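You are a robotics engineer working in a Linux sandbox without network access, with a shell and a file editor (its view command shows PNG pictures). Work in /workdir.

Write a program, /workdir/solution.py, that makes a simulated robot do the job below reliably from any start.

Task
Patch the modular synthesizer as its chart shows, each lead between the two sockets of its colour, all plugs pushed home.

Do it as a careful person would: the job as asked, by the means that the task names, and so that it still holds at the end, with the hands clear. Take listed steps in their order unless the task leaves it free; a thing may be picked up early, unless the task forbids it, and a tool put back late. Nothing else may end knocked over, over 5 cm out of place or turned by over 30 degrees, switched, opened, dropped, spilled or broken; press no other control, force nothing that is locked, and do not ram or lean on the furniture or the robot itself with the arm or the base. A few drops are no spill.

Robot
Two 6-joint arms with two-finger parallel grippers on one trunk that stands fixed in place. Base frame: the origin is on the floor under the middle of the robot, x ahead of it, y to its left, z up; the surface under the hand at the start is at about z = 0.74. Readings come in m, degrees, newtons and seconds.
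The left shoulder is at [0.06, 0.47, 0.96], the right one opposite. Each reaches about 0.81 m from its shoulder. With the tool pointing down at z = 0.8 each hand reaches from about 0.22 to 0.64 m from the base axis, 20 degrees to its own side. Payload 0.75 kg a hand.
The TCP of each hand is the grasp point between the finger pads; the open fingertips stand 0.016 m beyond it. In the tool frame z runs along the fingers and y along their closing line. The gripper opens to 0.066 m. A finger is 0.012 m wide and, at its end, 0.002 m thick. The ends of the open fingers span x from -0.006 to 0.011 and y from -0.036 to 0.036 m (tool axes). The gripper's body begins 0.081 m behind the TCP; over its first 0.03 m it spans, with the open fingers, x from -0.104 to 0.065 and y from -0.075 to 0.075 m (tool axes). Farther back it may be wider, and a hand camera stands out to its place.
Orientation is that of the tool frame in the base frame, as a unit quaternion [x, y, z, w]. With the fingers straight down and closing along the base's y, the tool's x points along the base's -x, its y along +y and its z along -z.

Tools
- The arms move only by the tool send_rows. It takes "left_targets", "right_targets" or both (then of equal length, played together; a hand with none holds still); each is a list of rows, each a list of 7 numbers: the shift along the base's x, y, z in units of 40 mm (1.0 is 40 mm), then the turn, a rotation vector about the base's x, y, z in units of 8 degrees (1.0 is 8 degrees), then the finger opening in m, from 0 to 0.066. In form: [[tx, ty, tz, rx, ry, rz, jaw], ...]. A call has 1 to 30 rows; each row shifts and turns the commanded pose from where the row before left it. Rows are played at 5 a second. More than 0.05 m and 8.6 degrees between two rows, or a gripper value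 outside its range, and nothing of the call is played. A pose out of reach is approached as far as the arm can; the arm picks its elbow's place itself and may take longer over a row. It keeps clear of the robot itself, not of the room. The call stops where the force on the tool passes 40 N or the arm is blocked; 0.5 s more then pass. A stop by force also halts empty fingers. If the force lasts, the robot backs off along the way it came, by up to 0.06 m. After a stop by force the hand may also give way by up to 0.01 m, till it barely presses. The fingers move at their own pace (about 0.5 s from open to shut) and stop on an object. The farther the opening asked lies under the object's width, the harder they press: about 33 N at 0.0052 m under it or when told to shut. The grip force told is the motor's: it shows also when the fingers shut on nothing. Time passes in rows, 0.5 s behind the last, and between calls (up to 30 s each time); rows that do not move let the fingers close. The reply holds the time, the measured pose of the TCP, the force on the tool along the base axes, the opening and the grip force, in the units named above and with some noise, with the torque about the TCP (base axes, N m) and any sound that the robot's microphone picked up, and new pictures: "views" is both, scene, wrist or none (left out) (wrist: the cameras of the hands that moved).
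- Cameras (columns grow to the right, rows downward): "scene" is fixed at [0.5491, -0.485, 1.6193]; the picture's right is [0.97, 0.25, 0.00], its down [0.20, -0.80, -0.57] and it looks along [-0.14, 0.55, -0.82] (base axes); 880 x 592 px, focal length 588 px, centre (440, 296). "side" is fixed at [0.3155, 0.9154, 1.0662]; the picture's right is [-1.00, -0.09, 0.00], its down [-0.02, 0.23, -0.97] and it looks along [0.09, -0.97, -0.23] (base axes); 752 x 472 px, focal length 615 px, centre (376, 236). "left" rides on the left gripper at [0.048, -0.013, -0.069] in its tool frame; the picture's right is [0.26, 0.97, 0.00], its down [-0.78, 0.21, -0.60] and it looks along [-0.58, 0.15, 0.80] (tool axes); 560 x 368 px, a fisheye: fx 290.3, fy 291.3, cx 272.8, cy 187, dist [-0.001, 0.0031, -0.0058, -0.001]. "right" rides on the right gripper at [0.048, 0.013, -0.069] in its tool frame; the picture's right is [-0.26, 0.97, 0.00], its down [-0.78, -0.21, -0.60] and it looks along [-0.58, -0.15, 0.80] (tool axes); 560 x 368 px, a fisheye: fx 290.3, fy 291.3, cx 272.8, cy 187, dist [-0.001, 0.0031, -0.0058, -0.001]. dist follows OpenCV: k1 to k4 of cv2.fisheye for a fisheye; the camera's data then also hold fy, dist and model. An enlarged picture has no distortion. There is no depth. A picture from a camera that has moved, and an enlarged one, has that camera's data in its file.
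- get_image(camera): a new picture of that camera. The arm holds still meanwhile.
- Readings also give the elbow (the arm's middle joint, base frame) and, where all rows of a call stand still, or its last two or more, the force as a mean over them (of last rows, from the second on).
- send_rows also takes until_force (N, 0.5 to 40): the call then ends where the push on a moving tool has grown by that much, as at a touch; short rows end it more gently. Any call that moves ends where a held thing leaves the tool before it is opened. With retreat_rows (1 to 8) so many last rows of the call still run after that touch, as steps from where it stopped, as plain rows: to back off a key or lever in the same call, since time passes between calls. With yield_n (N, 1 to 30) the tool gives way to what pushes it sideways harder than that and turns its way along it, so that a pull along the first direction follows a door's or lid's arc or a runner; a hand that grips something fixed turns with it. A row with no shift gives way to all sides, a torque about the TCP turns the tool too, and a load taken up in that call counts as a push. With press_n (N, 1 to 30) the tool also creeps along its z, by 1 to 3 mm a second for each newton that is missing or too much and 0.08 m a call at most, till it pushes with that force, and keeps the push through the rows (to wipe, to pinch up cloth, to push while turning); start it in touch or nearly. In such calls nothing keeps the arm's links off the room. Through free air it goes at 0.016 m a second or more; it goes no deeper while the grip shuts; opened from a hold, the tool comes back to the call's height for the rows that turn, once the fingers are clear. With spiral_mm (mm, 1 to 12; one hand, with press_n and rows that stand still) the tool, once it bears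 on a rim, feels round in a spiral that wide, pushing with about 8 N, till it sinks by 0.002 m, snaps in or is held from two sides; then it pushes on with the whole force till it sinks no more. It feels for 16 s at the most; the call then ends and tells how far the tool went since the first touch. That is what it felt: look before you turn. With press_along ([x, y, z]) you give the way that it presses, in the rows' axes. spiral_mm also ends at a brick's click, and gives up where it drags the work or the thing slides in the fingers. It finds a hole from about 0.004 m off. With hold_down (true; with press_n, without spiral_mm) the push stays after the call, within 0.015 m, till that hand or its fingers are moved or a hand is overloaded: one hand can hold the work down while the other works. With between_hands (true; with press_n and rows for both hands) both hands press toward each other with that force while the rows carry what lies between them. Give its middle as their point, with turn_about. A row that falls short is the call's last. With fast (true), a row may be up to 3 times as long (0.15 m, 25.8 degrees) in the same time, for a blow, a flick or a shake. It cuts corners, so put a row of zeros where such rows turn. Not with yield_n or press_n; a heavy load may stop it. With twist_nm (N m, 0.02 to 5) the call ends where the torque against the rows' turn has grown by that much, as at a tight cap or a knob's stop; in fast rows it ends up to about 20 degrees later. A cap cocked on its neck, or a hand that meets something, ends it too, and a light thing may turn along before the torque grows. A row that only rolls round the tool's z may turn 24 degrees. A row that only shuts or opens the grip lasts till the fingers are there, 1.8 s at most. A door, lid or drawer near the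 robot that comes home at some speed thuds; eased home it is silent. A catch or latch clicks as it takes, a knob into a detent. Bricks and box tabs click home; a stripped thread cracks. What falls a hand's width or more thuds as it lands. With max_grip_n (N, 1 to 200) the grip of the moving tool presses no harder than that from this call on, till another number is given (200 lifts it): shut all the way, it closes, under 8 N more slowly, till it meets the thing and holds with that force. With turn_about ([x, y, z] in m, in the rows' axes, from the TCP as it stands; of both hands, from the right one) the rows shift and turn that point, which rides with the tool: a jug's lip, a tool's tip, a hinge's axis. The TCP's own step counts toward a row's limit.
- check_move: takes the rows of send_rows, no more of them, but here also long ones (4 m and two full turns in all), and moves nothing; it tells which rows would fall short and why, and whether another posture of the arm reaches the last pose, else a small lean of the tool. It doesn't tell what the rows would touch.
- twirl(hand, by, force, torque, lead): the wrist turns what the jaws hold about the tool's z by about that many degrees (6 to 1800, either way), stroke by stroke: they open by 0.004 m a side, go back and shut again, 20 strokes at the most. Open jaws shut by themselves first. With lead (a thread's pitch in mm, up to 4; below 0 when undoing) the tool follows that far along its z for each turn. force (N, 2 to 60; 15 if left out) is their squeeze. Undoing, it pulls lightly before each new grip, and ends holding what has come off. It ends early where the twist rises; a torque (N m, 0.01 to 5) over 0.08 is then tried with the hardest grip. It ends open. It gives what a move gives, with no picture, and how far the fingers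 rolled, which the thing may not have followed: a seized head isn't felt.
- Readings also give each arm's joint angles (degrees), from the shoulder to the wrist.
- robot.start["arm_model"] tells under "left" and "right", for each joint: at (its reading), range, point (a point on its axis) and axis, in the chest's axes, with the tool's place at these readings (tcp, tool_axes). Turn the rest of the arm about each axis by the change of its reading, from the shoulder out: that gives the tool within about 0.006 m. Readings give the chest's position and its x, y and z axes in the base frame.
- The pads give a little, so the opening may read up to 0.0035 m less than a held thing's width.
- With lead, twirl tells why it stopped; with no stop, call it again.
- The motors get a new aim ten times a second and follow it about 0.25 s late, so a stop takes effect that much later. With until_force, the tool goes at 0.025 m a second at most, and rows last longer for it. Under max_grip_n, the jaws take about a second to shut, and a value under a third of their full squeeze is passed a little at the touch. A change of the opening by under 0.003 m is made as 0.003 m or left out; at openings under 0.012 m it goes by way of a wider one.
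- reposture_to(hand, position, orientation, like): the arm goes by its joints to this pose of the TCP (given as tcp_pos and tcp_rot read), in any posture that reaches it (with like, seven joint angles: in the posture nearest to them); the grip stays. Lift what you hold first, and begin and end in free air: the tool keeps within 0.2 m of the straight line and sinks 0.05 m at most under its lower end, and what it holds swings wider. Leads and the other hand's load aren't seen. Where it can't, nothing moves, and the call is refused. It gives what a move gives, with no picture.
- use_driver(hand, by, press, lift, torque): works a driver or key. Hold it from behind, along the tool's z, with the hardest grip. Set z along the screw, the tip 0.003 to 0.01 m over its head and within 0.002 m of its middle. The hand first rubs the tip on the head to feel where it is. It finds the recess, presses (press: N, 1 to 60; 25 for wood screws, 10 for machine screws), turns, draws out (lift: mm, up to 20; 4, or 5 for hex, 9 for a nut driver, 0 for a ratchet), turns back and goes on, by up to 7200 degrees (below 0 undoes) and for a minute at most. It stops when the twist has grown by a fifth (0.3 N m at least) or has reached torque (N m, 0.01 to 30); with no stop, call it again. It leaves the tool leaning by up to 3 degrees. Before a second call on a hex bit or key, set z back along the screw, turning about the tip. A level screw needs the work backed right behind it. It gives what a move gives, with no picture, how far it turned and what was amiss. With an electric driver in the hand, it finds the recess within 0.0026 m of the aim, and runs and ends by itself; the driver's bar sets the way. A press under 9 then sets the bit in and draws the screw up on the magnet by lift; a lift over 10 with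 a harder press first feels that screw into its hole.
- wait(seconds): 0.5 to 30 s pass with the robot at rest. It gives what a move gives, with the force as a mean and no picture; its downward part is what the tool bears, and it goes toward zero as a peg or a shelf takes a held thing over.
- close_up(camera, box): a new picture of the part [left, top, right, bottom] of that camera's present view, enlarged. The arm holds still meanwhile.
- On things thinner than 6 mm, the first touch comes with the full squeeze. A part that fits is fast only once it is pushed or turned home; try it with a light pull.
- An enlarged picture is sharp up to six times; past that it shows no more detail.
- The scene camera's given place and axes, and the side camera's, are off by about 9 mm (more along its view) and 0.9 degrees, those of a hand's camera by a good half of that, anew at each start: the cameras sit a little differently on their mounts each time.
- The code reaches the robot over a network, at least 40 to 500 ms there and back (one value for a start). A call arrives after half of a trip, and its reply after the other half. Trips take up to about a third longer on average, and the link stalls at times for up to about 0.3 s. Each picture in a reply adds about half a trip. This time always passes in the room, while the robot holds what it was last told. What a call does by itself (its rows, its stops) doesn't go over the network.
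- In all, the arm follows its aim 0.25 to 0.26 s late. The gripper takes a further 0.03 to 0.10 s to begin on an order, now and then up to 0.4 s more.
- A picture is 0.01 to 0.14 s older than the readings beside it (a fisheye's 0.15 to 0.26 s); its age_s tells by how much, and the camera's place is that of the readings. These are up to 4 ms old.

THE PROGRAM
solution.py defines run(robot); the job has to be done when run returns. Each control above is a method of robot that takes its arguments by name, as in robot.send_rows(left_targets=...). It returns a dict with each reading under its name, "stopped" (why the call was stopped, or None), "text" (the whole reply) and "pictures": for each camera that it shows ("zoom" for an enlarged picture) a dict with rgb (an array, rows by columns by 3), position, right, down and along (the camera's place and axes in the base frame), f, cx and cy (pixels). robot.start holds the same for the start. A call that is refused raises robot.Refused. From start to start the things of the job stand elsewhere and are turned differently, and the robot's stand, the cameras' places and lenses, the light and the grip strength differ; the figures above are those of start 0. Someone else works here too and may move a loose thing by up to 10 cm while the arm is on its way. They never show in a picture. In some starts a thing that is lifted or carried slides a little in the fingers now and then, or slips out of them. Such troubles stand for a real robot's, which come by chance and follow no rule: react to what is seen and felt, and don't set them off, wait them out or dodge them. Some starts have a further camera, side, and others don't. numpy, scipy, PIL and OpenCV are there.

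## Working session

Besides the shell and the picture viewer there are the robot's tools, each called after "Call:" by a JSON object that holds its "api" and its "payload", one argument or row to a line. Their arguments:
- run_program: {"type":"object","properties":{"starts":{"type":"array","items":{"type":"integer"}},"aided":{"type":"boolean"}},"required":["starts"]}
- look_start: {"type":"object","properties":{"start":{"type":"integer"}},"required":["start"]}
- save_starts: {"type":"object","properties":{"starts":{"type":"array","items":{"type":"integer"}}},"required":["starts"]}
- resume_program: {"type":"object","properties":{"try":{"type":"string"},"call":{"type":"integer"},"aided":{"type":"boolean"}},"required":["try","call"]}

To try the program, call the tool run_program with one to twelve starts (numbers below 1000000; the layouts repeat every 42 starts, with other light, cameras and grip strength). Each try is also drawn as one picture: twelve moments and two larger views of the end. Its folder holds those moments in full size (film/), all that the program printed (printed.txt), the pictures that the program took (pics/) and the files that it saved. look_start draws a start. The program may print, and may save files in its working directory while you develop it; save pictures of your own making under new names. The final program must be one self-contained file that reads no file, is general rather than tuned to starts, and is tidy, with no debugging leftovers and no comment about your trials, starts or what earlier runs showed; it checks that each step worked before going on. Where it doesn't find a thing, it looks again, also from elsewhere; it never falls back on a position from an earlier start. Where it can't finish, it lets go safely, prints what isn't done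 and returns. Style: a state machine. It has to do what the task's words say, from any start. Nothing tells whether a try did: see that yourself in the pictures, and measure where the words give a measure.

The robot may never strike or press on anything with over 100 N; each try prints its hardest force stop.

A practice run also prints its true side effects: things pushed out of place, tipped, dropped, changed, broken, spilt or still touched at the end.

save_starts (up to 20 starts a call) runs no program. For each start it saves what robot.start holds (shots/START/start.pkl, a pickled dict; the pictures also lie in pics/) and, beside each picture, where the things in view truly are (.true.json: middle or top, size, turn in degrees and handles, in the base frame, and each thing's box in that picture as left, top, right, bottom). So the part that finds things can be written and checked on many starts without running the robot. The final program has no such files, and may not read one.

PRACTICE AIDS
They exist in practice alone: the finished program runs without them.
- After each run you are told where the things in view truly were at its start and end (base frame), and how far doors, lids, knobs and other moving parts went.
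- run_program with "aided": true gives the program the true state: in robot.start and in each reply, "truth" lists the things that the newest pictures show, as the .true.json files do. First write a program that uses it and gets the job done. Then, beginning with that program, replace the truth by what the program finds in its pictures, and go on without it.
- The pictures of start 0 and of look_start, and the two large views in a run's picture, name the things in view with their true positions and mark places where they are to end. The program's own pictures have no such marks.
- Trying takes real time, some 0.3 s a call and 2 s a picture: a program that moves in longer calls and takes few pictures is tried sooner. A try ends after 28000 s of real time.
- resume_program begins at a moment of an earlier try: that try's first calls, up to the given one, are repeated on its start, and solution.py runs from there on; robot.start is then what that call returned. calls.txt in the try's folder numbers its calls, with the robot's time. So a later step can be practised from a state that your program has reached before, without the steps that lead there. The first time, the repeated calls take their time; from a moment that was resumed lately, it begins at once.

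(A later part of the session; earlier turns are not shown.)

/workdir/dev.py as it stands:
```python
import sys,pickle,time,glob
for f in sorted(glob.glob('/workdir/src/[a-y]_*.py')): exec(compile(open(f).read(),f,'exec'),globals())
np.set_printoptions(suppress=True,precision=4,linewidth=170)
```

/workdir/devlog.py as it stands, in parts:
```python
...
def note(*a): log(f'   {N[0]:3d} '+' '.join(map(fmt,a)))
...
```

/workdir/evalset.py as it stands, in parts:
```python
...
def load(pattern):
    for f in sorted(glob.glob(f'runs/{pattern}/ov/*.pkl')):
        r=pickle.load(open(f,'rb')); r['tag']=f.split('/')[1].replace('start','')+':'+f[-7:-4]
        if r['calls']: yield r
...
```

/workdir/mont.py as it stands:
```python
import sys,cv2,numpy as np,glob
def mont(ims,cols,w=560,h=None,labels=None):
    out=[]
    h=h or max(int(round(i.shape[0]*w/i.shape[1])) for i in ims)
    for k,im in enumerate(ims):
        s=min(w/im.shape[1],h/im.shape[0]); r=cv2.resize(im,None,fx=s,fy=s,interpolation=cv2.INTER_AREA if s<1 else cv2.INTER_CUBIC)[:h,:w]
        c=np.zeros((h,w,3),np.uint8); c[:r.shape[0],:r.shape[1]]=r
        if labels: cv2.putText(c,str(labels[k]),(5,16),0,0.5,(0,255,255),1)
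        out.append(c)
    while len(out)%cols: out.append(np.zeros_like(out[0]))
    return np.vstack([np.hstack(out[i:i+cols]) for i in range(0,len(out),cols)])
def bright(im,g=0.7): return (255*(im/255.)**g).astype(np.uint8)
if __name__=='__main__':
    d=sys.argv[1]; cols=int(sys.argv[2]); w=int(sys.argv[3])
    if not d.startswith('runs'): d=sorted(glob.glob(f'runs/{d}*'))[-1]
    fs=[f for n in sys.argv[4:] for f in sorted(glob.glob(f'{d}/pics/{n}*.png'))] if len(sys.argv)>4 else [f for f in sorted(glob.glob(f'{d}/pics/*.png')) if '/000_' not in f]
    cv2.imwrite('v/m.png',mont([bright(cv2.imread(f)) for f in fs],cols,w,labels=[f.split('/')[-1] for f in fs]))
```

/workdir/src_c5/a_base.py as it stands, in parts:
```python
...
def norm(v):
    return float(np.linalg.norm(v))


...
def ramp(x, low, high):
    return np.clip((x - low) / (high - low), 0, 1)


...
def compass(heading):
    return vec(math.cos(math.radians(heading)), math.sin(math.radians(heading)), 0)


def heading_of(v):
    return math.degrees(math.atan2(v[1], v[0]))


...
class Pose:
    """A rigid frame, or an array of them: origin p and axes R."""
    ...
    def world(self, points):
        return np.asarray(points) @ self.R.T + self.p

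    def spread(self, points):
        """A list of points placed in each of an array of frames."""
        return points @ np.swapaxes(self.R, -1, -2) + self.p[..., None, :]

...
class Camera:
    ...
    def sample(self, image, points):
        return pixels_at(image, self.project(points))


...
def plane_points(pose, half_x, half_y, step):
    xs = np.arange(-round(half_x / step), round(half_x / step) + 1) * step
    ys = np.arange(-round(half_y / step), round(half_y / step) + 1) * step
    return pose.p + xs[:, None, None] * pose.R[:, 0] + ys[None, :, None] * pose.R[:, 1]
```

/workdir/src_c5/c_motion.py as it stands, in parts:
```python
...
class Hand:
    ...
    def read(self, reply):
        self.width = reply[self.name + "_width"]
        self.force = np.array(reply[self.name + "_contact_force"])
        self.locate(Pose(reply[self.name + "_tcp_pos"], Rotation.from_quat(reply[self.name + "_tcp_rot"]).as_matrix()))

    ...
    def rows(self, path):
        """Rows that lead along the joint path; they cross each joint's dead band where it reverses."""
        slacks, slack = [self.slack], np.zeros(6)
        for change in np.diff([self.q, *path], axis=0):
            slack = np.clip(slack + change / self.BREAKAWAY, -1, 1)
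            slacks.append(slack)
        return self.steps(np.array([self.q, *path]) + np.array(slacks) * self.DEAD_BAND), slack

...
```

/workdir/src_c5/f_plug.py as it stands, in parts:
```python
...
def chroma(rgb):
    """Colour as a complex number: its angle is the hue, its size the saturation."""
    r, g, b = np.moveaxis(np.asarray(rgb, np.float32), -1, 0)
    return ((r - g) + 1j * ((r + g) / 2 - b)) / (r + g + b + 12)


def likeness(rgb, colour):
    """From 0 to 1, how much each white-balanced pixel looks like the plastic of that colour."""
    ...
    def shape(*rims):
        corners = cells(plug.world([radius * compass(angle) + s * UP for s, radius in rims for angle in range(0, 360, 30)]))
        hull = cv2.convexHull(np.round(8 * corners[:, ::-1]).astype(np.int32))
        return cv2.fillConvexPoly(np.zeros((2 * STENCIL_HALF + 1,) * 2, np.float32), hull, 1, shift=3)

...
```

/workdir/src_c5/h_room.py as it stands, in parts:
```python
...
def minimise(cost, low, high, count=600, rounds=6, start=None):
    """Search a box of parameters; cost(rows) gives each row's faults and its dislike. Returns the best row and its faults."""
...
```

View /workdir/start0/pics/000_scene.png

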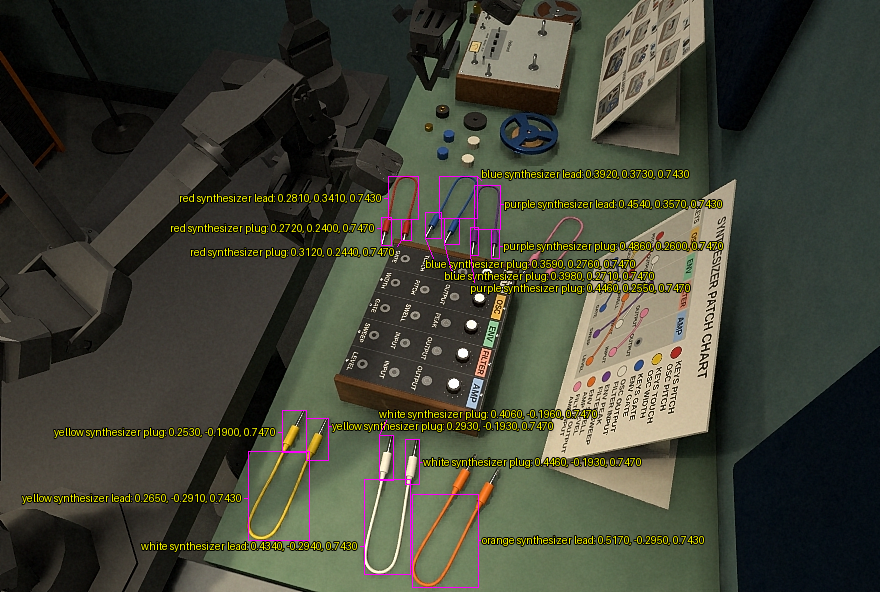

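```bash
cd /workdir && cat fake.py dbg.py pics.py; cat runs/026_start1/notes.txt | head -120
```

```text
"offline kinematic check of the planning over many layouts"
import dev,json,sys
from dbg import *
dev.DEV_CHART=[('purple',((2,0),(3,2))),('red',((0,0),(1,1))),('yellow',((0,1),(1,2))),('blue',((0,2),(2,2))),('white',((1,0),(3,1))),('orange',((2,1),(4,2))),('pink',((3,0),(4,1)))]
dev.DEV_SETBACKS=10
OUT=[]
def note(*a):
    if a[0] in('travel','pass','catch','let hang') and a[1]>2: OUT.append(f'{a[0]}:{a[1]:.0f}')
    if a[0]=='insert': OUT.append(f'{a[1][0]}{a[1][1]}@{a[4]:.0f}'+(f':{a[2]:.0f}' if a[2]>2 else ''))
    if a[0]=='pick': OUT.append(f'\n   {J.lead.colour} {a[1][0]}{a[2]}>{a[5][0]}'+(f':{a[3]:.0f}' if a[3]>2 else ''))
dev.note=note
class FRig(Rig):
    def play(s,paths):
        for h,p in paths.items():
            st=h.arm.strain(np.array(p),2).max()
            if st>0: OUT.append(f'LIMIT{st:.0f}')
            h.q=p[-1]; h.pose=h.arm.forward(h.q); h.width=h.width if h.hold else h.jaw
    def wait(s,t): pass
    def grip(s,h,o,rows=1): h.jaw=o; h.width=o
    def push_down(s,h,pose,f):
        s.go(h,h.pose.shifted((PANEL_Z-h.plug.p[2])*UP)); s.snaps+=1
class F(Job):
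    def __init__(s,n,rng):
        st=pickle.load(open(f'shots/{n%30}/start.pkl','rb')); super().__init__(NS(start=st)); s.rig.__class__=FRig; s.rng=rng
        s.room.panel=Pose((rng.uniform(.35,.51),rng.uniform(-.12,.04),PANEL_Z),rot_z(math.radians(rng.uniform(-9,9))))
        s.plugs={}
        for c,x,side in(('red',-.1,1),('blue',-.03,1),('purple',.05,1),('pink',.15,1),('yellow',-.1,-1),('white',.0,-1),('orange',.1,-1)):
            p=s.room.panel.world(vec(x+rng.uniform(-.04,.04),side*rng.uniform(.2,.28),0)); p[0]=np.clip(p[0],.24,.64); p[2]=.747; ax=compass(-90*side+rng.uniform(-35,35))
            s.plugs[c]=[(plug_pose(p+k*.02*np.cross(UP,ax),ax),.8) for k in(1,-1)]
    def step(s,state):
        try: return state()
        except Setback as e: OUT.append(f'!!{state.__name__}:{e}'); raise
    def calibrate(s): 
        s.park(*s.hands); s.leads=[Lead(*e) for e in dev.DEV_CHART]
        s.room.chart=(Pose((s.room.panel.p[0]+0.2,-0.04,0.74),np.eye(3)),(0,-0.25,0),(0.2,0.25,0.26)); return s.choose_lead
    def find_lead(s):
        f=s.plugs[s.lead.colour]; place=f[0][0].p; hand=min(s.hands,key=lambda h:norm(place-h.arm.shoulder)); s.park(s.other(hand)); hand.jaw=OPEN
        s.travel({hand:plan_view(hand,place,0.28)}); return NS(clutter=lambda p:0*p[...,0]),f
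    def jog(s,p,d,a): return plug_pose(p.p+s.rng.normal(size=3)*d,turn(s.rng.normal(size=3)*math.radians(a))@p.z)
    def see(s,hand,guess,reach,*a,**k): return (s.jog(guess,0.015,4) if reach>0.05 else s.jog(guess,0.0005,0.5)),1
    def see_held(s,hand,holder): return s.jog(holder.plug,0.005,2)
    def inspect(s,*a): pass
    def take(s,hand,plug,goal,part,*a,**k):
        g=s.rig.grip
        def grip(h,o,rows=1): h.jaw=0; h.width=0.0047 if part=='pin' else 0.0125
        s.rig.grip=grip
        try: super().take(hand,plug,goal,part,*a,**k)
        finally: del s.rig.grip
        hand.held=swivelled(hand.held,s.rng.normal()*2)
    def sight_socket(s,hand,panel,socket): return panel,hand.plug.ahead(PIN_LENGTH).p-panel.world(SOCKETS[socket]),2
    def standing_plug(s): return over_socket(s.room.panel,s.open_sockets()[0],0,0),1
if __name__=='__main__':
    import io
    for n in range(int(sys.argv[1]),int(sys.argv[2])):
        t=time.time(); J=F(n,np.random.default_rng(n)); OUT.clear()
        with contextlib.redirect_stdout(io.StringIO()): J.run()
        txt=' '.join(OUT)
        if len(sys.argv)<4: txt=' '.join(l for l in txt.split('\n') if ':' in l or 'LIMIT' in l)
        print(n,np.round(J.room.panel.p[:2],2),len(J.room.seated),f'{time.time()-t:.0f}s',txt,flush=True)
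from dev import *
from mont import mont,bright
from types import SimpleNamespace as NS
def draw_plug(im,cam,plug,col=(0,255,255),k=1):
    P,T,S=plug_outline(plug,cam.pose.p); P=P[S]
    for u in cam.project(P): cv2.circle(im,tuple(np.round((u*k+(k-1)/2)*8).astype(int)),9,col,-1,cv2.LINE_AA,3)
    for s in(PIN_LENGTH,): cv2.drawMarker(im,tuple(np.round(cam.project(plug.world(vec(0,0,s)))*k).astype(int)),col,cv2.MARKER_CROSS,7)
def fake_hand(last,n,shift=np.zeros(3)):
    return NS(name=n,pose=Pose(last[n+'_tcp_pos'],Rotation.from_quat(last[n+'_tcp_rot']).as_matrix()),width=last[n+'_width'],gains=np.ones(3,np.float32))
import cv2,glob,sys
from mont import mont
# pics.py cols width run:ov:1-3,5 ...
fs=[]
for a in sys.argv[3:]:
    run,kind,rs=a.split(':'); r,_,s=run.partition('_'); d=sorted(glob.glob(f'runs/{r}_start{s or "*"}'))[-1]
    for x in rs.split(','):
        suffix=x[-1] if x[-1] in 'ab' else ''; x=x.rstrip('ab'); lo,_,hi=x.partition('-')
        for n in range(int(lo),int(hi or lo)+1): fs+=sorted(glob.glob(f'{d}/{kind}/{n:03d}{suffix}*.jpg'))
cv2.imwrite('v/m.png',mont([cv2.imread(f) for f in fs],int(sys.argv[1]),int(sys.argv[2]),labels=[f.split('/')[1][9:]+':'+f.split('/')[-1][:-4] for f in fs])); print(len(fs))
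0 calibrate  t=0 real=0
     0 lens [-2.4 0.5 10.2] 0.52 [1.7 1.5 1.4]
     0 lens [7.1 -1.5 2.3] 0.53 [1.4 1.3 1.3]
15 survey  t=21 real=17
     0 overview 15 [367 -102 793]
     0 view right 0 15 15
     0 view right -45 20 15
     0 view right 45 20 15
     0 view right 0 40 15
     0 view left 0 15 15
     0 view left -45 20 15
     0 view left 45 20 15
     0 view left 0 40 15
     0 survey [364 -77.5 816] 4.9 [-0.86 -0.62 0.61 0.04 0.30 -0.03] [1.8 -0.3 -0.2 -3.1 -1.9 -1.2]
36 read_chart  t=84 real=68
43 pick white t=101 real=80
     7 lying
    10 lying [355 -299 745 98.8 71.5] [397 -294 746 96.4 66.7]
    10 pick right pin 0.0 inserter left ((3, 1), (1, 0))
    11 take 55.0 [-1.8 1.6 -50.0] 0.75
    12 take 20.0 [0.1 0.9 -19.6] 0.81
    13 take 0.0 [0.6 1.4 0.1] 0.89
    13 width 4.8
58 hand_over white t=144 real=128
    14 held right [20.4 -0.2 9.2] -93.6 0.80 4.8
    14 pass 0.0 [268 140 1065] [-0.47 0.10 -0.87]
    15 seen off by [0.8 5.6 0.3] 3.6
    16 take 20.0 [2.7 -0.1 -24.9] 0.37
    17 take 0.0 [-1.6 1.4 3.8] 0.37
    18 take 0.0 [0.3 0.1 -3.5] 0.39
    19 take 0.0 [0.11 0.28 1.07] 0.34
    19 width 12.2
    20 held left [14.5 -0.0 21.7] 35.5 0.07 12.2
74 catch white t=173 real=172
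    20 catch 0.0 [27.5 7.2 120] [356 182 962]
    21 hanging off by [6.5 -15.9 3.3] [-0.06 0.07 -1.00]
    22 take 40.0 [-1.7 1.7 -41.6] 0.97
    23 take 0.0 [1.09 -0.76 0.38] 1.04
    23 width 4.8
83 insert white t=203 real=206
    23 insert (3, 1) 0.0 heading -64.2 [150 -142 74.6]
    24 held left [14.5 -0.0 21.7] 35.5 -0.09 12.6
86 find_hole white t=215 real=227
    25 held left [14.5 -0.0 21.7] 35.5 0.14 12.6
    25 tip [-1.7 0.9 13.5] rings 3.4 panel [1.3 1.2 3.6]
    26 held left [14.5 -0.0 21.7] 35.5 0.07 12.6
    26 tip [-0.2 1.0 9.0] rings 3.2 panel [1.2 1.3 3.8]
    27 held left [14.5 -0.0 21.7] 35.5 0.02 12.6
    27 tip [-0.4 0.2 -4.7] rings 3.0 panel [1.1 1.1 4.2]
    28 held left [14.5 -0.0 21.7] 35.5 0.00 12.6
    28 tip [-0.5 0.4 -11.1] rings 2.9 panel [1.3 0.8 4.2]
94 push_home white t=225 real=245
    28 push 16 [-1.0 1.3 10.9] 0
    28 push 21 [-1.1 1.5 -0.4] 1
    29 after [-0.69 1.11 0.83] 0.40
    29 climb 0 [-1.0 1.3 2.4]
    29 climb 0 [-0.50 0.56 0.74]
    29 climb 0 [-0.69 1.00 0.78]
105 hand_over white t=241 real=264
    31 held right [-15.7 0.0 5.1] 78.8 0.06 4.8
    31 pass 0.0 [231 -239 920] [-0.37 -0.68 -0.64]
    32 seen off by [1.5 0.9 2.1] 0.8
    33 take 20.0 [-2.2 -1.7 -21.7] 0.65
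    34 take 0.0 [3.0 0.4 1.2] 0.42
    35 take 0.0 [-3.7 -2.2 -1.2] 0.56
    36 take 0.0 [1.8 2.8 1.4] 0.43
    36 width 12.6
    37 held left [9.3 -0.0 23.2] 24.1 -0.09 12.6
120 insert white t=266 real=299
    37 insert (1, 0) 0.0 heading -54.2 [-187 -213 101]
    38 held left [9.3 -0.0 23.2] 24.1 -0.09 12.6
124 find_hole white t=280 real=314
    39 held left [9.3 -0.0 23.2] 24.1 0.13 12.6
    39 tip [-0.3 1.0 18.9] rings 4.3 panel [-0.9 0.0 2.3]
    40 held left [9.3 -0.0 23.2] 24.1 0.09 12.6
    40 tip [0.2 0.7 11.4] rings 3.9 panel [-0.8 0.1 2.4]
    41 held left [9.3 -0.0 23.2] 24.1 0.02 12.6
    41 tip [1.7 -2.0 1.2] rings 3.4 panel [-0.5 -0.2 2.3]
    42 held left [9.3 -0.0 23.2] 24.1 0.09 12.6
    42 tip [1.0 -1.4 9.0] rings 3.8 panel [-0.6 0.0 2.6]
    43 held left [9.3 -0.0 23.2] 24.1 -0.02 12.6
    43 tip [-0.5 0.5 -5.1] rings 2.8 panel [-0.6 -0.2 3.1]
    44 held left [9.3 -0.0 23.2] 24.1 -0.01 12.6
    44 tip [-0.6 0.5 -14.0] rings 2.0 panel [-0.8 -0.3 2.8]
136 push_home white t=295 real=345
    44 push 16 [-0.9 1.3 10.7] 0
    44 push 21 [-1.6 1.7 1.0] 1
    45 after [-0.9 1.2 1.7] 0.37
    45 climb 0 [0.48 0.55 0.83]
    45 climb 0 [-0.87 -1.13 -0.31]
    45 climb 0 [-0.4 0.4 2.0]
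147 pick purple t=310 real=368
    48 lying [397 130 747 -79.7 47.5]
    48 pick left pin 0.0 inserter right ((2, 0), (3, 2))
    49 take 55.0 [-1.5 -0.2 -53.4] 0.72
    50 take 20.0 [2.2 -0.6 -18.4] 0.73
    51 take 0.0 [0.6 1.7 -0.0] 0.76
    51 width 4.8
159 hand_over purple t=337 real=403
    52 held left [21.2 0.2 7.2] -82.4 0.75 4.8
    52 pass 0.0 [426 38.3 1250] [0.88 -0.17 0.44]
    53 seen off by [-0.7 -5.6 1.0] 1.9
    54 take 20.0 [-0.9 1.9 -17.6] 0.95
    55 take 0.0 [-1.1 2.3 1.8] 0.92
    56 take 0.0 [-1.8 1.3 0.3] 0.95
    56 width 12.6
    57 held right [13.0 -0.6 24.5] 23.0 0.84 12.6
173 catch purple t=364 real=441
    57 catch 0.4 [0.00 0.00 0.00] [362 43.8 956]
    58 hanging off by [-6.5 21.2 5.7] [0.08 -0.08 -0.99]
    59 take 40.0 [2.1 -0.3 -38.5] 0.94
    60 take 0.0 [1.07 -0.67 -0.76] 0.67
    60 width 4.8
182 insert purple t=391 real=480
    60 insert (2, 0) 0.0 heading 143.9 [-147 108 76.1]
    61 held right [12.9 -0.6 25.3] 23.6 0.53 12.6
185 find_hole purple t=404 real=504
    62 held right [12.4 -0.6 26.0] 23.8 0.65 12.6
    62 tip [3.1 -2.2 17.4] rings 3.3 panel [-3.8 1.8 2.7]
    63 held right [12.3 -0.6 26.3] 24.2 0.65 12.6
```

```bash
cd /workdir && cat t31.py mont.py && grep -h "!!" runs/026_start*/notes.txt | sed 's/!! [0-9]* //' | cut -c1-90 | sort | uniq -c | sort -rn && python3 -c "
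from dbg import *
ims=[]
for s in (1,2,4):
  for k in range(3):
    c=pickle.load(open(f'runs/026_start{s}/chart{k}.pkl','rb'))[0]; ims.append(c.rgb[:,:,::-1])
cv2.imwrite('v/m.png',mont(ims,3,480))"
```

```text
from dev import *
from mont import mont
for f in glob.glob('runs/02[56]*/log.pkl'):
    for n,name,k,r in pickle.load(open(f,'rb')):
        for a in r:
            if 'leant' in a or 'out of reach' in a: print(f,n,a,str(r[a])[:80],r['left_tcp_pos'],r['right_tcp_pos'])
# corners: 0 bottom-left,1 bottom-right,2 top-right,3 top-left
obs={(1,0):{1:(96,139),0:(359,72)},(1,1):{1:(55,142),0:(346,99),2:(120,336)},(4,0):{1:(80,78),0:(353,156),3:(303,328)},(4,1):{1:(40,79),0:(336,163),2:(90,333),3:(315,310)},
(2,0):{1:(64,84),0:(349,133),3:(300,323)},(2,1):{1:(31,88),0:(338,139),2:(80,335),3:(325,313)},(6,0):{1:(171,172),0:(419,155),2:(178,321)},(6,1):{1:(152,173),0:(374,160),2:(181,333)}}
S=[1,2,4,6]; C={k:pickle.load(open(f'runs/026_start{k[0]}/chart{k[1]}.pkl','rb')) for k in obs}
def frame(x,s):
    i=4+3*S.index(s); return Pose((x[i],x[i+1],x[3]),rot_z(x[i+2])@rot_y(-x[2]))
def res(x):
    out=[]
    for k,o in obs.items():
        F=frame(x,k[0])
        for c,uv in o.items():
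            p=[(0,x[0]/2,0),(0,-x[0]/2,0),(x[1],-x[0]/2,0),(x[1],x[0]/2,0)][c]
            out+=list(C[k][0].project(F.world(p))-np.array(uv)*560/520)
    return np.array(out+[(x[3]-0.741)*2000])
r=least_squares(res,[0.4,0.28,1.0,0.74]+[0.65,0,0]*4); print(r.x,np.abs(r.fun).mean(),np.degrees(r.x[2]))
ims=[]
for k in [(2,1),(4,1),(6,0),(1,0)]:
    F=frame(r.x,k[0]); P=plane_points(Pose(F.world((r.x[1]/2,0,0)),F.R),0.16,0.22,0.0005)[::-1,::-1]
    ims.append(C[k][0].sample(C[k][0].rgb,P)[:,:,::-1].copy()); print(k,C[k][3].local(F.p))
cv2.imwrite('v/m.png',mont(ims,2,881))
import sys,cv2,numpy as np,glob
def mont(ims,cols,w=560,h=None,labels=None):
    out=[]
    h=h or max(int(round(i.shape[0]*w/i.shape[1])) for i in ims)
    for k,im in enumerate(ims):
        s=min(w/im.shape[1],h/im.shape[0]); r=cv2.resize(im,None,fx=s,fy=s,interpolation=cv2.INTER_AREA if s<1 else cv2.INTER_CUBIC)[:h,:w]
        c=np.zeros((h,w,3),np.uint8); c[:r.shape[0],:r.shape[1]]=r
        if labels: cv2.putText(c,str(labels[k]),(5,16),0,0.5,(0,255,255),1)
        out.append(c)
    while len(out)%cols: out.append(np.zeros_like(out[0]))
    return np.vstack([np.hstack(out[i:i+cols]) for i in range(0,len(out),cols)])
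def bright(im,g=0.7): return (255*(im/255.)**g).astype(np.uint8)
if __name__=='__main__':
    d=sys.argv[1]; cols=int(sys.argv[2]); w=int(sys.argv[3])
    if not d.startswith('runs'): d=sorted(glob.glob(f'runs/{d}*'))[-1]
    fs=[f for n in sys.argv[4:] for f in sorted(glob.glob(f'{d}/pics/{n}*.png'))] if len(sys.argv)>4 else [f for f in sorted(glob.glob(f'{d}/pics/*.png')) if '/000_' not in f]
    cv2.imwrite('v/m.png',mont([bright(cv2.imread(f)) for f in fs],cols,w,labels=[f.split('/')[-1] for f in fs]))
     18 push_home: the plug is not home
     14 catch: the left hand cannot reach its aim
     10 catch: the hanging plug cannot be seen
      9 pick: the yellow lead is nowhere to be seen
      3 catch: the right hand did not arrive
      2 pick: the yellow lead lies out of reach
      2 pick: the pink lead lies out of reach
      2 hand_over: the plug slipped out of the left hand
      2 hand_over: the plug in the left hand cannot be seen
      2 hand_over: the left hand did not arrive
      2 find_hole: the plug slipped out of the right hand
      2 catch: the left hand does not get at the pin
      1 regrip: the plug is no longer in its socket
      1 push_home: the plug slipped out of the right hand
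      1 push_home: stopped in row 4 (left hand): the force on the tool passed its limit at 40 N (t
      1 pick: the white plug is not where it was expected
      1 pick: stopped in row 9 (left hand): the force on the tool passed its limit at 40 N (the re
      1 insert: the plug slipped out of the left hand
      1 insert: stopped in row 13 (right hand): the force on the tool passed its limit at 40 N (th
      1 hand_over: the right hand does not get at the barrel
      1 hand_over: stopped in row 13 (left hand): the force on the tool passed its limit at 40 N (
      1 hand_back: the left hand cannot reach its aim
      1 find_hole: stopped in row 4 (left hand): the force on the tool passed its limit at 187 N (
      1 catch: the left hand missed the pin
```

View /workdir/v/m.png

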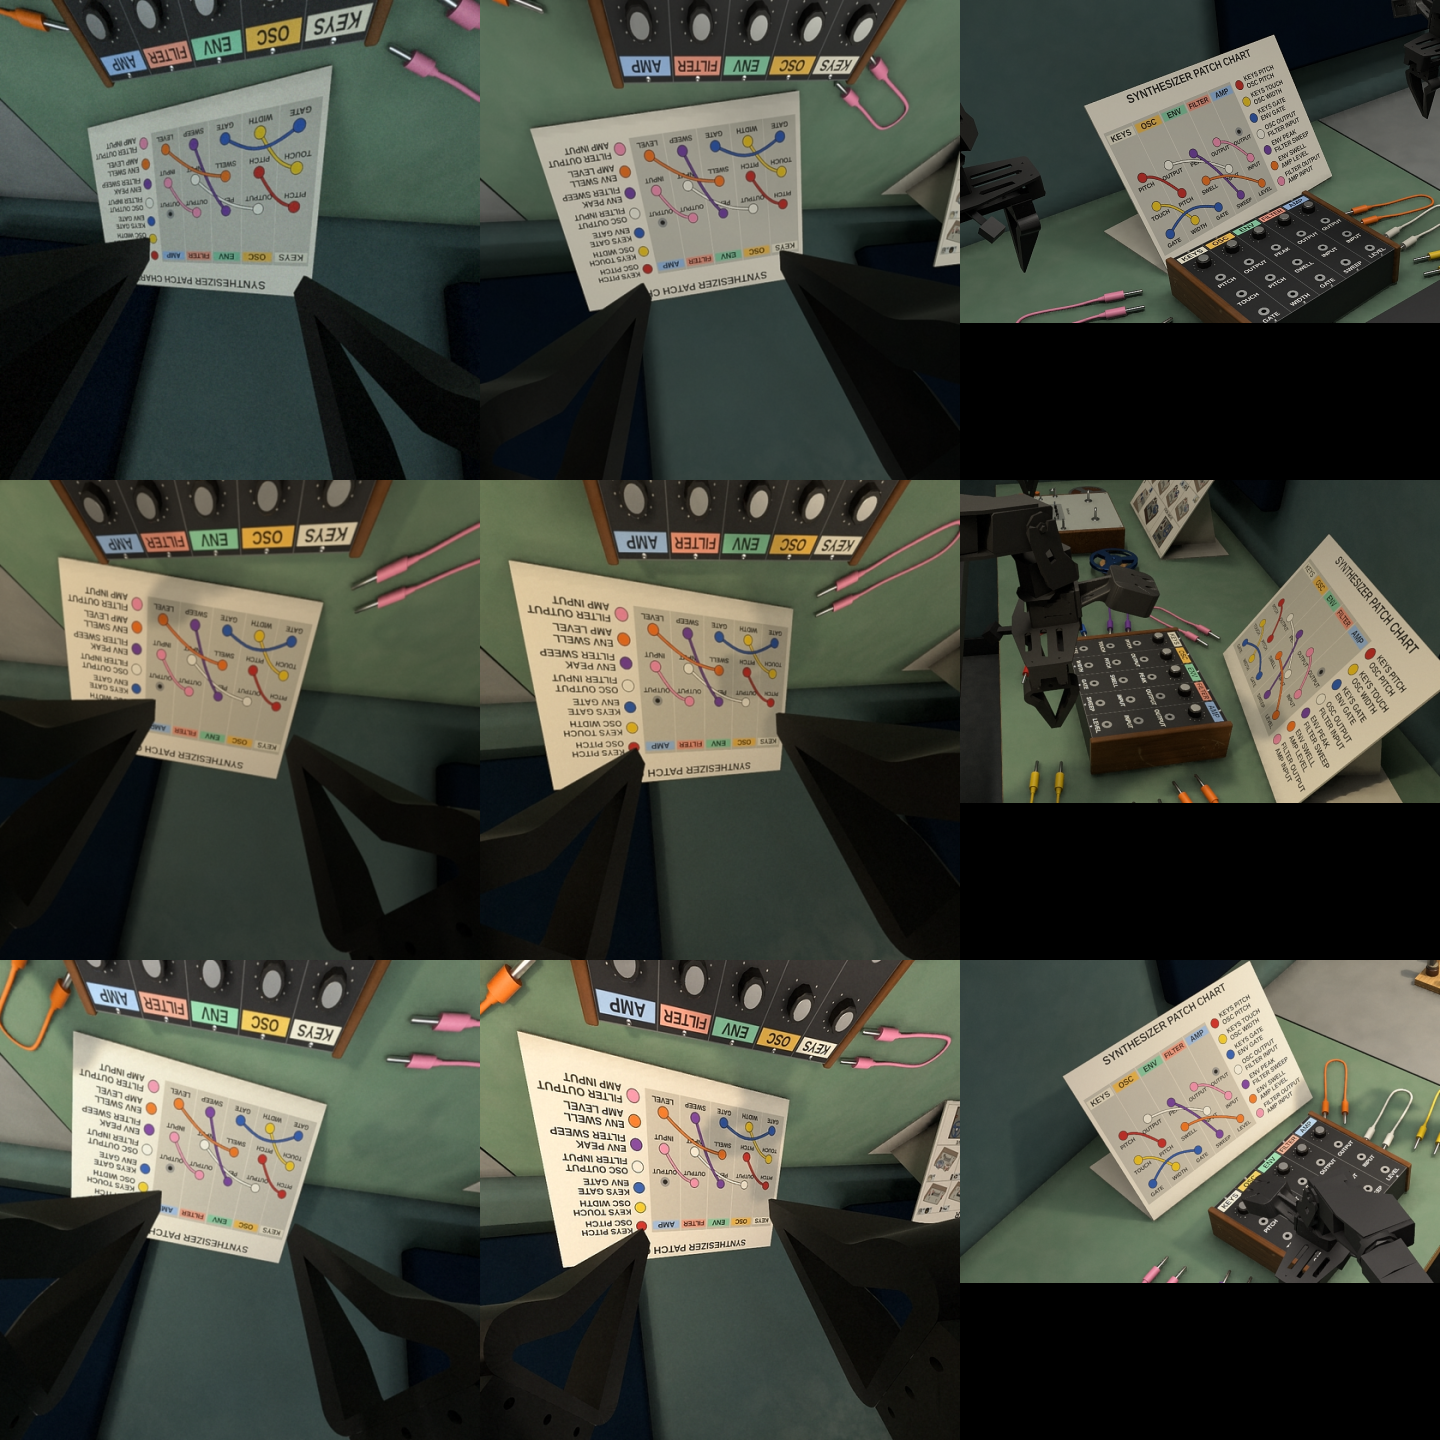

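```bash
cd /workdir && cat > src/g_sheet.py <<'EOF'
# The chart's frame has its origin on the middle dot, x up the sheet and z out of it. Its dots are spaced like the sockets.
CHART_SLOPE, CHART_RISE = math.radians(60.5), 0.0966
CHART_BOX = (-0.111, -0.286, -0.2), (0.195, 0.147, 0)
LEGEND_DOTS = [(0.1315 - 0.0334 * k, -0.156, 0) for k in range(7)]
BLANK_SPOTS = [(x, y, 0) for x in (0.082, 0.104, -0.1) for y in np.linspace(-0.11, 0.11, 5)]
PAPER_RGB = vec(190, 184, 167)


def disc(*radii):
    return np.array([radius * compass(angle) for radius in radii for angle in range(0, 360, 45)])


def find_chart(camera, gains, panel):
    """The chart's pose from its coloured dots and blank paper, and how well they fit (up to about 1)."""
    rgb = cv2.GaussianBlur(camera.rgb.astype(np.float32) * gains, (0, 0), 0.8)
    tint = np.abs(chroma(rgb) - chroma(PAPER_RGB))
    ink = (ramp(tint, 0.06, 0.14) * np.max([likeness(rgb, colour) for colour in PALETTE], axis=0)).astype(np.float32)
    paper = (ramp(tint, 0.1, 0.05) * ramp(rgb.max(-1), 50, 100)).astype(np.float32)
    dots = np.array([*SOCKETS.values(), *LEGEND_DOTS])

    def poses(rows):
        return Pose(rows[..., :3], rot_z(rows[..., 3]) @ rot_y(-CHART_SLOPE))

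    def merits(rows, spots):
        charts = poses(rows)
        return camera.sample(ink, charts.spread(spots)).mean(-1) * camera.sample(paper, charts.spread(np.array(BLANK_SPOTS))).mean(-1)

    places = plane_points(Pose((panel.p[0] + 0.32, panel.p[1] + 0.06, TABLE_Z + CHART_RISE), np.eye(3)), 0.15, 0.22, 0.005).reshape(-1, 3)
    rough = [np.c_[places, np.full(len(places), yaw)] for yaw in np.radians(np.arange(-30, 31, 2.5))]
    best = np.vstack(rough)[np.concatenate([merits(rows, dots) for rows in rough]).argmax()]
    span, spots = vec(0.01, 0.01, 0.008, 0.06), (dots[:, None] + disc(0.004, 0.008)).reshape(-1, 3)
    best, merit, _ = minimise(lambda rows: (-merits(rows, spots), 0 * rows[:, 0]), best - span, best + span, count=300, start=best)
    return poses(best), -merit


def read_dots(camera, chart):
    """The sockets that the chart marks, by colour; each dot is judged against the paper around it."""
    marked = {}
    for socket, spot in SOCKETS.items():
        dot, around = (camera.sample(camera.rgb, chart.world(spot + disc(*radii))) for radii in ((0.001, 0.003), (0.012, 0.015, 0.018)))
        paper = np.median(around[np.argsort(around.sum(1))[10:]], axis=0)
        rgb = np.median(dot, axis=0) * PAPER_RGB / np.maximum(paper, 1)
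        colour = min(PALETTE, key=lambda colour: abs(np.log((chroma(rgb) + 0.001) / chroma(PALETTE[colour]))))
        note("dot", socket, rgb, colour)
        marked.setdefault(colour, []).append(socket)
    return marked
EOF
cat > t40.py <<'EOF'
import dev
from dbg import *
R={}
dev.note=lambda _,s,rgb,c: R.setdefault(s,[]).append(rgb)
ims=[]
for s in range(1,7):
  for k in range(2):
    cam,g,hp,panel=pickle.load(open(f'runs/026_start{s}/chart{k}.pkl','rb')); t=time.time()
    ch,m=find_chart(cam,g,panel); read_dots(cam,ch)
    P=plane_points(ch,0.14,0.18,0.0007)[::-1,::-1]; im=cam.sample(cam.rgb,P)[:,:,::-1].copy()
    for q in [*SOCKETS.values(),*LEGEND_DOTS,*BLANK_SPOTS]: cv2.circle(im,(int(im.shape[1]/2-q[1]/.0007),int(im.shape[0]/2-q[0]/.0007)),4,(0,0,0),1)
    ims.append(im); print(s,k,f'{m:.2f} {time.time()-t:.1f}s',ch.p*1e3,heading_of(ch.R[:,0]),np.median(cam.sample(cam.rgb,ch.world(BLANK_SPOTS[:10])),0)*g)
for s,v in R.items():
    v=np.array(v); c=chroma(v); print(s,np.round(np.median(v,0)),'hue',np.round(np.angle(c,deg=True).min()),np.round(np.angle(c,deg=True).max()),'sat',np.abs(c).min().round(2),np.abs(c).max().round(2),'sum',v.sum(1).min().round(),v.sum(1).max().round())
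for c,v in PALETTE.items(): print(c,np.angle(chroma(v),deg=True).round(),abs(chroma(v)).round(2))
cv2.imwrite('v/m.png',mont(ims[::2],3,480))
EOF
python3 t40.py
```

```text
1 0 0.66 0.6s [632.2329 -67.2856 835.4322] 10.489050505263164 [236.8551 225.2174 202.4615]
1 1 0.68 0.5s [632.2877 -68.0073 836.7025] 10.437998280577663 [215.1765 205.9615 185.3333]
2 0 0.57 0.8s [754.6447 -36.5448 836.569 ] -6.1411927552220975 [242.7215 230.2222 203.6364]
2 1 0.68 0.6s [751.6591 -37.5292 836.5571] -6.072993348501709 [196.6667 187.6991 172.2   ]
3 0 0.62 0.6s [739.0799  44.5796 835.7214] 1.6082528022633555 [199.7955 190.2727 169.2445]
3 1 0.54 0.6s [739.3704  43.4988 835.5836] 1.648782761590704 [177.5268 175.     154.6422]
4 0 0.59 0.8s [799.8606 103.3331 836.7044] -8.702214111147676 [210.0841 199.6899 176.    ]
4 1 0.68 0.8s [797.4195 101.0988 838.0651] -8.685930604469958 [221.9524 211.75   188.4731]
5 0 0.62 0.8s [714.8968 -19.12   836.9888] -2.279455578103743 [207.9604 200.7031 176.1455]
5 1 0.59 0.6s [713.5496 -20.0523 837.2904] -2.218237430477908 [177.     168.     153.7705]
6 0 0.59 0.7s [714.4952  63.0074 838.7875] 5.832254829900833 [209.5256 201.0638 178.3158]
6 1 0.48 0.7s [710.1659  60.553  835.9601] 5.68766441740268 [210.9697 203.9655 186.0445]
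(0, 0) [188.  50.  42.] hue 29.0 30.0 sat 0.52 0.56 sum 265.0 286.0
(0, 1) [227. 187.  38.] hue 77.0 78.0 sat 0.37 0.39 sum 443.0 457.0
(0, 2) [ 51.  89. 168.] hue -113.0 -110.0 sat 0.32 0.34 sum 301.0 314.0
(1, 0) [228. 222. 204.] hue 67.0 76.0 sat 0.03 0.04 sum 644.0 665.0
(1, 1) [189.  50.  43.] hue 29.0 30.0 sat 0.53 0.56 sum 272.0 295.0
(1, 2) [228. 188.  36.] hue 76.0 79.0 sat 0.37 0.4 sum 445.0 456.0
(2, 0) [114.  66. 150.] hue -55.0 -49.0 sat 0.22 0.23 sum 319.0 340.0
(2, 1) [228. 112.  36.] hue 49.0 51.0 sat 0.44 0.47 sum 335.0 383.0
(2, 2) [ 52.  91. 170.] hue -113.0 -111.0 sat 0.31 0.34 sum 298.0 315.0
(3, 0) [231. 139. 164.] hue 11.0 13.0 sat 0.16 0.18 sum 524.0 543.0
(3, 1) [229. 221. 203.] hue 71.0 83.0 sat 0.02 0.04 sum 626.0 665.0
(3, 2) [115.  67. 150.] hue -53.0 -49.0 sat 0.21 0.23 sum 323.0 341.0
(4, 0) [48. 48. 45.] hue 51.0 173.0 sat 0.01 0.09 sum 119.0 249.0
(4, 1) [231. 138. 164.] hue 10.0 13.0 sat 0.14 0.18 sum 519.0 548.0
(4, 2) [227. 113.  37.] hue 49.0 51.0 sat 0.4 0.47 sum 367.0 382.0
red 30.0 0.55
orange 53.0 0.44
yellow 80.0 0.3
pink 13.0 0.17
purple -46.0 0.2
blue -115.0 0.3
white 69.0 0.04
```

View /workdir/v/m.png

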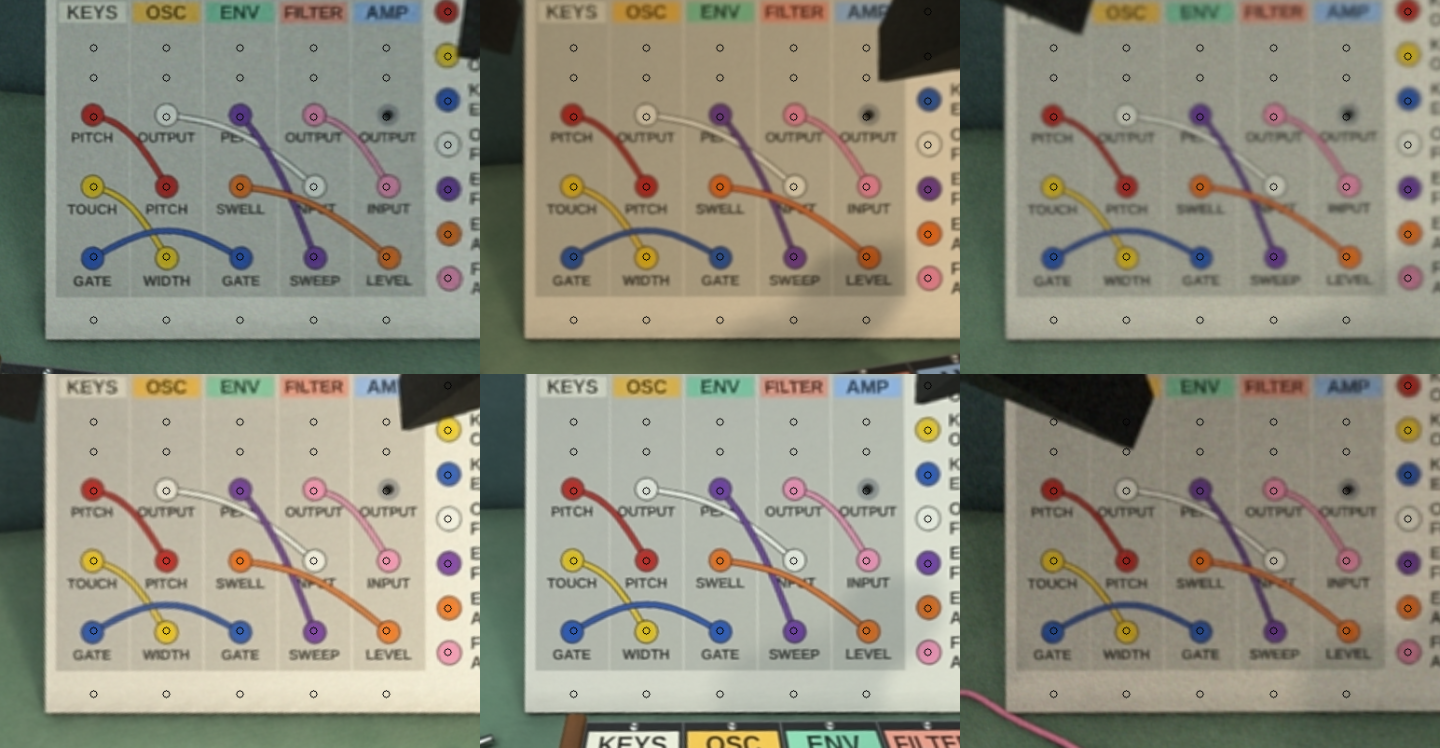

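```bash
cd /workdir && python3 - <<'EOF'
import re
s=open('src/g_sheet.py').read()
s=s[:s.index('def read_dots')]+'''def read_dots(camera, chart):
    """The sockets that the chart marks, by colour; each dot is judged against the paper around it."""
    inks, marked = {**PALETTE, "unused": (70, 70, 66)}, {}
    for socket, spot in SOCKETS.items():
        dot, around = (camera.sample(camera.rgb, chart.world(spot + disc(*radii))) for radii in ((0.001, 0.003), (0.012, 0.015, 0.018)))
        paper = np.median(around[np.argsort(around.sum(1))[10:]], axis=0)
        rgb = np.median(dot, axis=0) * PAPER_RGB / np.maximum(paper, 1)
        miss, colour = min((norm(rgb - ink), colour) for colour, ink in inks.items())
        marked.setdefault(colour if miss < 55 else "unclear", []).append(socket)
    marked.pop("unused", None)
    return marked
'''
open('src/g_sheet.py','w').write(s)
EOF
for s in 1 2 3 4 5 6; do echo "start $s: $(awk '/^[0-9]+ /{st=$2; col=$3} /held/ && st=="find_hole"{printf "%s:%s:%s ", $1, substr(col,1,2), $(NF-1)}' runs/026_start$s/notes.txt | tr ' ' '\n' | awk 'NR%4==1' | head -24| tr '\n' ' ')"; done
```

```text
start 1: 25:wh:0.14 39:wh:0.13 43:wh:-0.02 64:pu:0.63 76:pu:0.46 98:pi:0.72 110:pi:0.69 114:pi:0.55 147:or:0.57 159:or:0.55 185:re:0.50 189:re:0.43 201:re:0.47 205:re:0.41 239:ye:0.32 251:ye:0.38 255:ye:0.43 281:bl:0.32 293:bl:0.21 
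start 2: 32:pu:0.18 76:wh:0.25 80:wh:0.10 92:wh:0.34 96:wh:0.15 133:or:0.45 146:or:0.42 172:re:0.16 183:re:0.13 187:re:0.14 
start 3: 29:wh:0.10 41:wh:0.10 45:wh:0.03 49:wh:0.04 72:pu:0.43 85:pu:0.47 142:or:0.37 164:or:0.36 168:or:0.32 172:or:0.29 204:re:0.51 216:re:0.25 262:pi:0.65 266:pi:0.55 278:pi:0.53 314:bl:0.28 328:bl:0.23 
start 4: 25:pi:0.56 37:pi:0.52 41:pi:0.41 70:pu:0.27 82:pu:0.48 116:wh:0.21 128:wh:0.21 132:wh:0.11 136:wh:0.10 157:or:0.40 161:or:0.37 
start 5: 
start 6: 29:wh:0.13 33:wh:0.01 37:wh:0.07 49:wh:0.10 73:pu:0.59 85:pu:0.54 89:pu:0.34 117:or:0.48 130:or:0.28 155:re:0.28 167:re:0.36 192:ye:0.56 204:ye:0.58 
```

```bash
cd /workdir && python3 pics.py 4 400 026_1:ov:25,43,64,293 026_2:ov:32,172,187 026_3:ov:45,216,328 026_6:ov:33,155
```

```text
12
```

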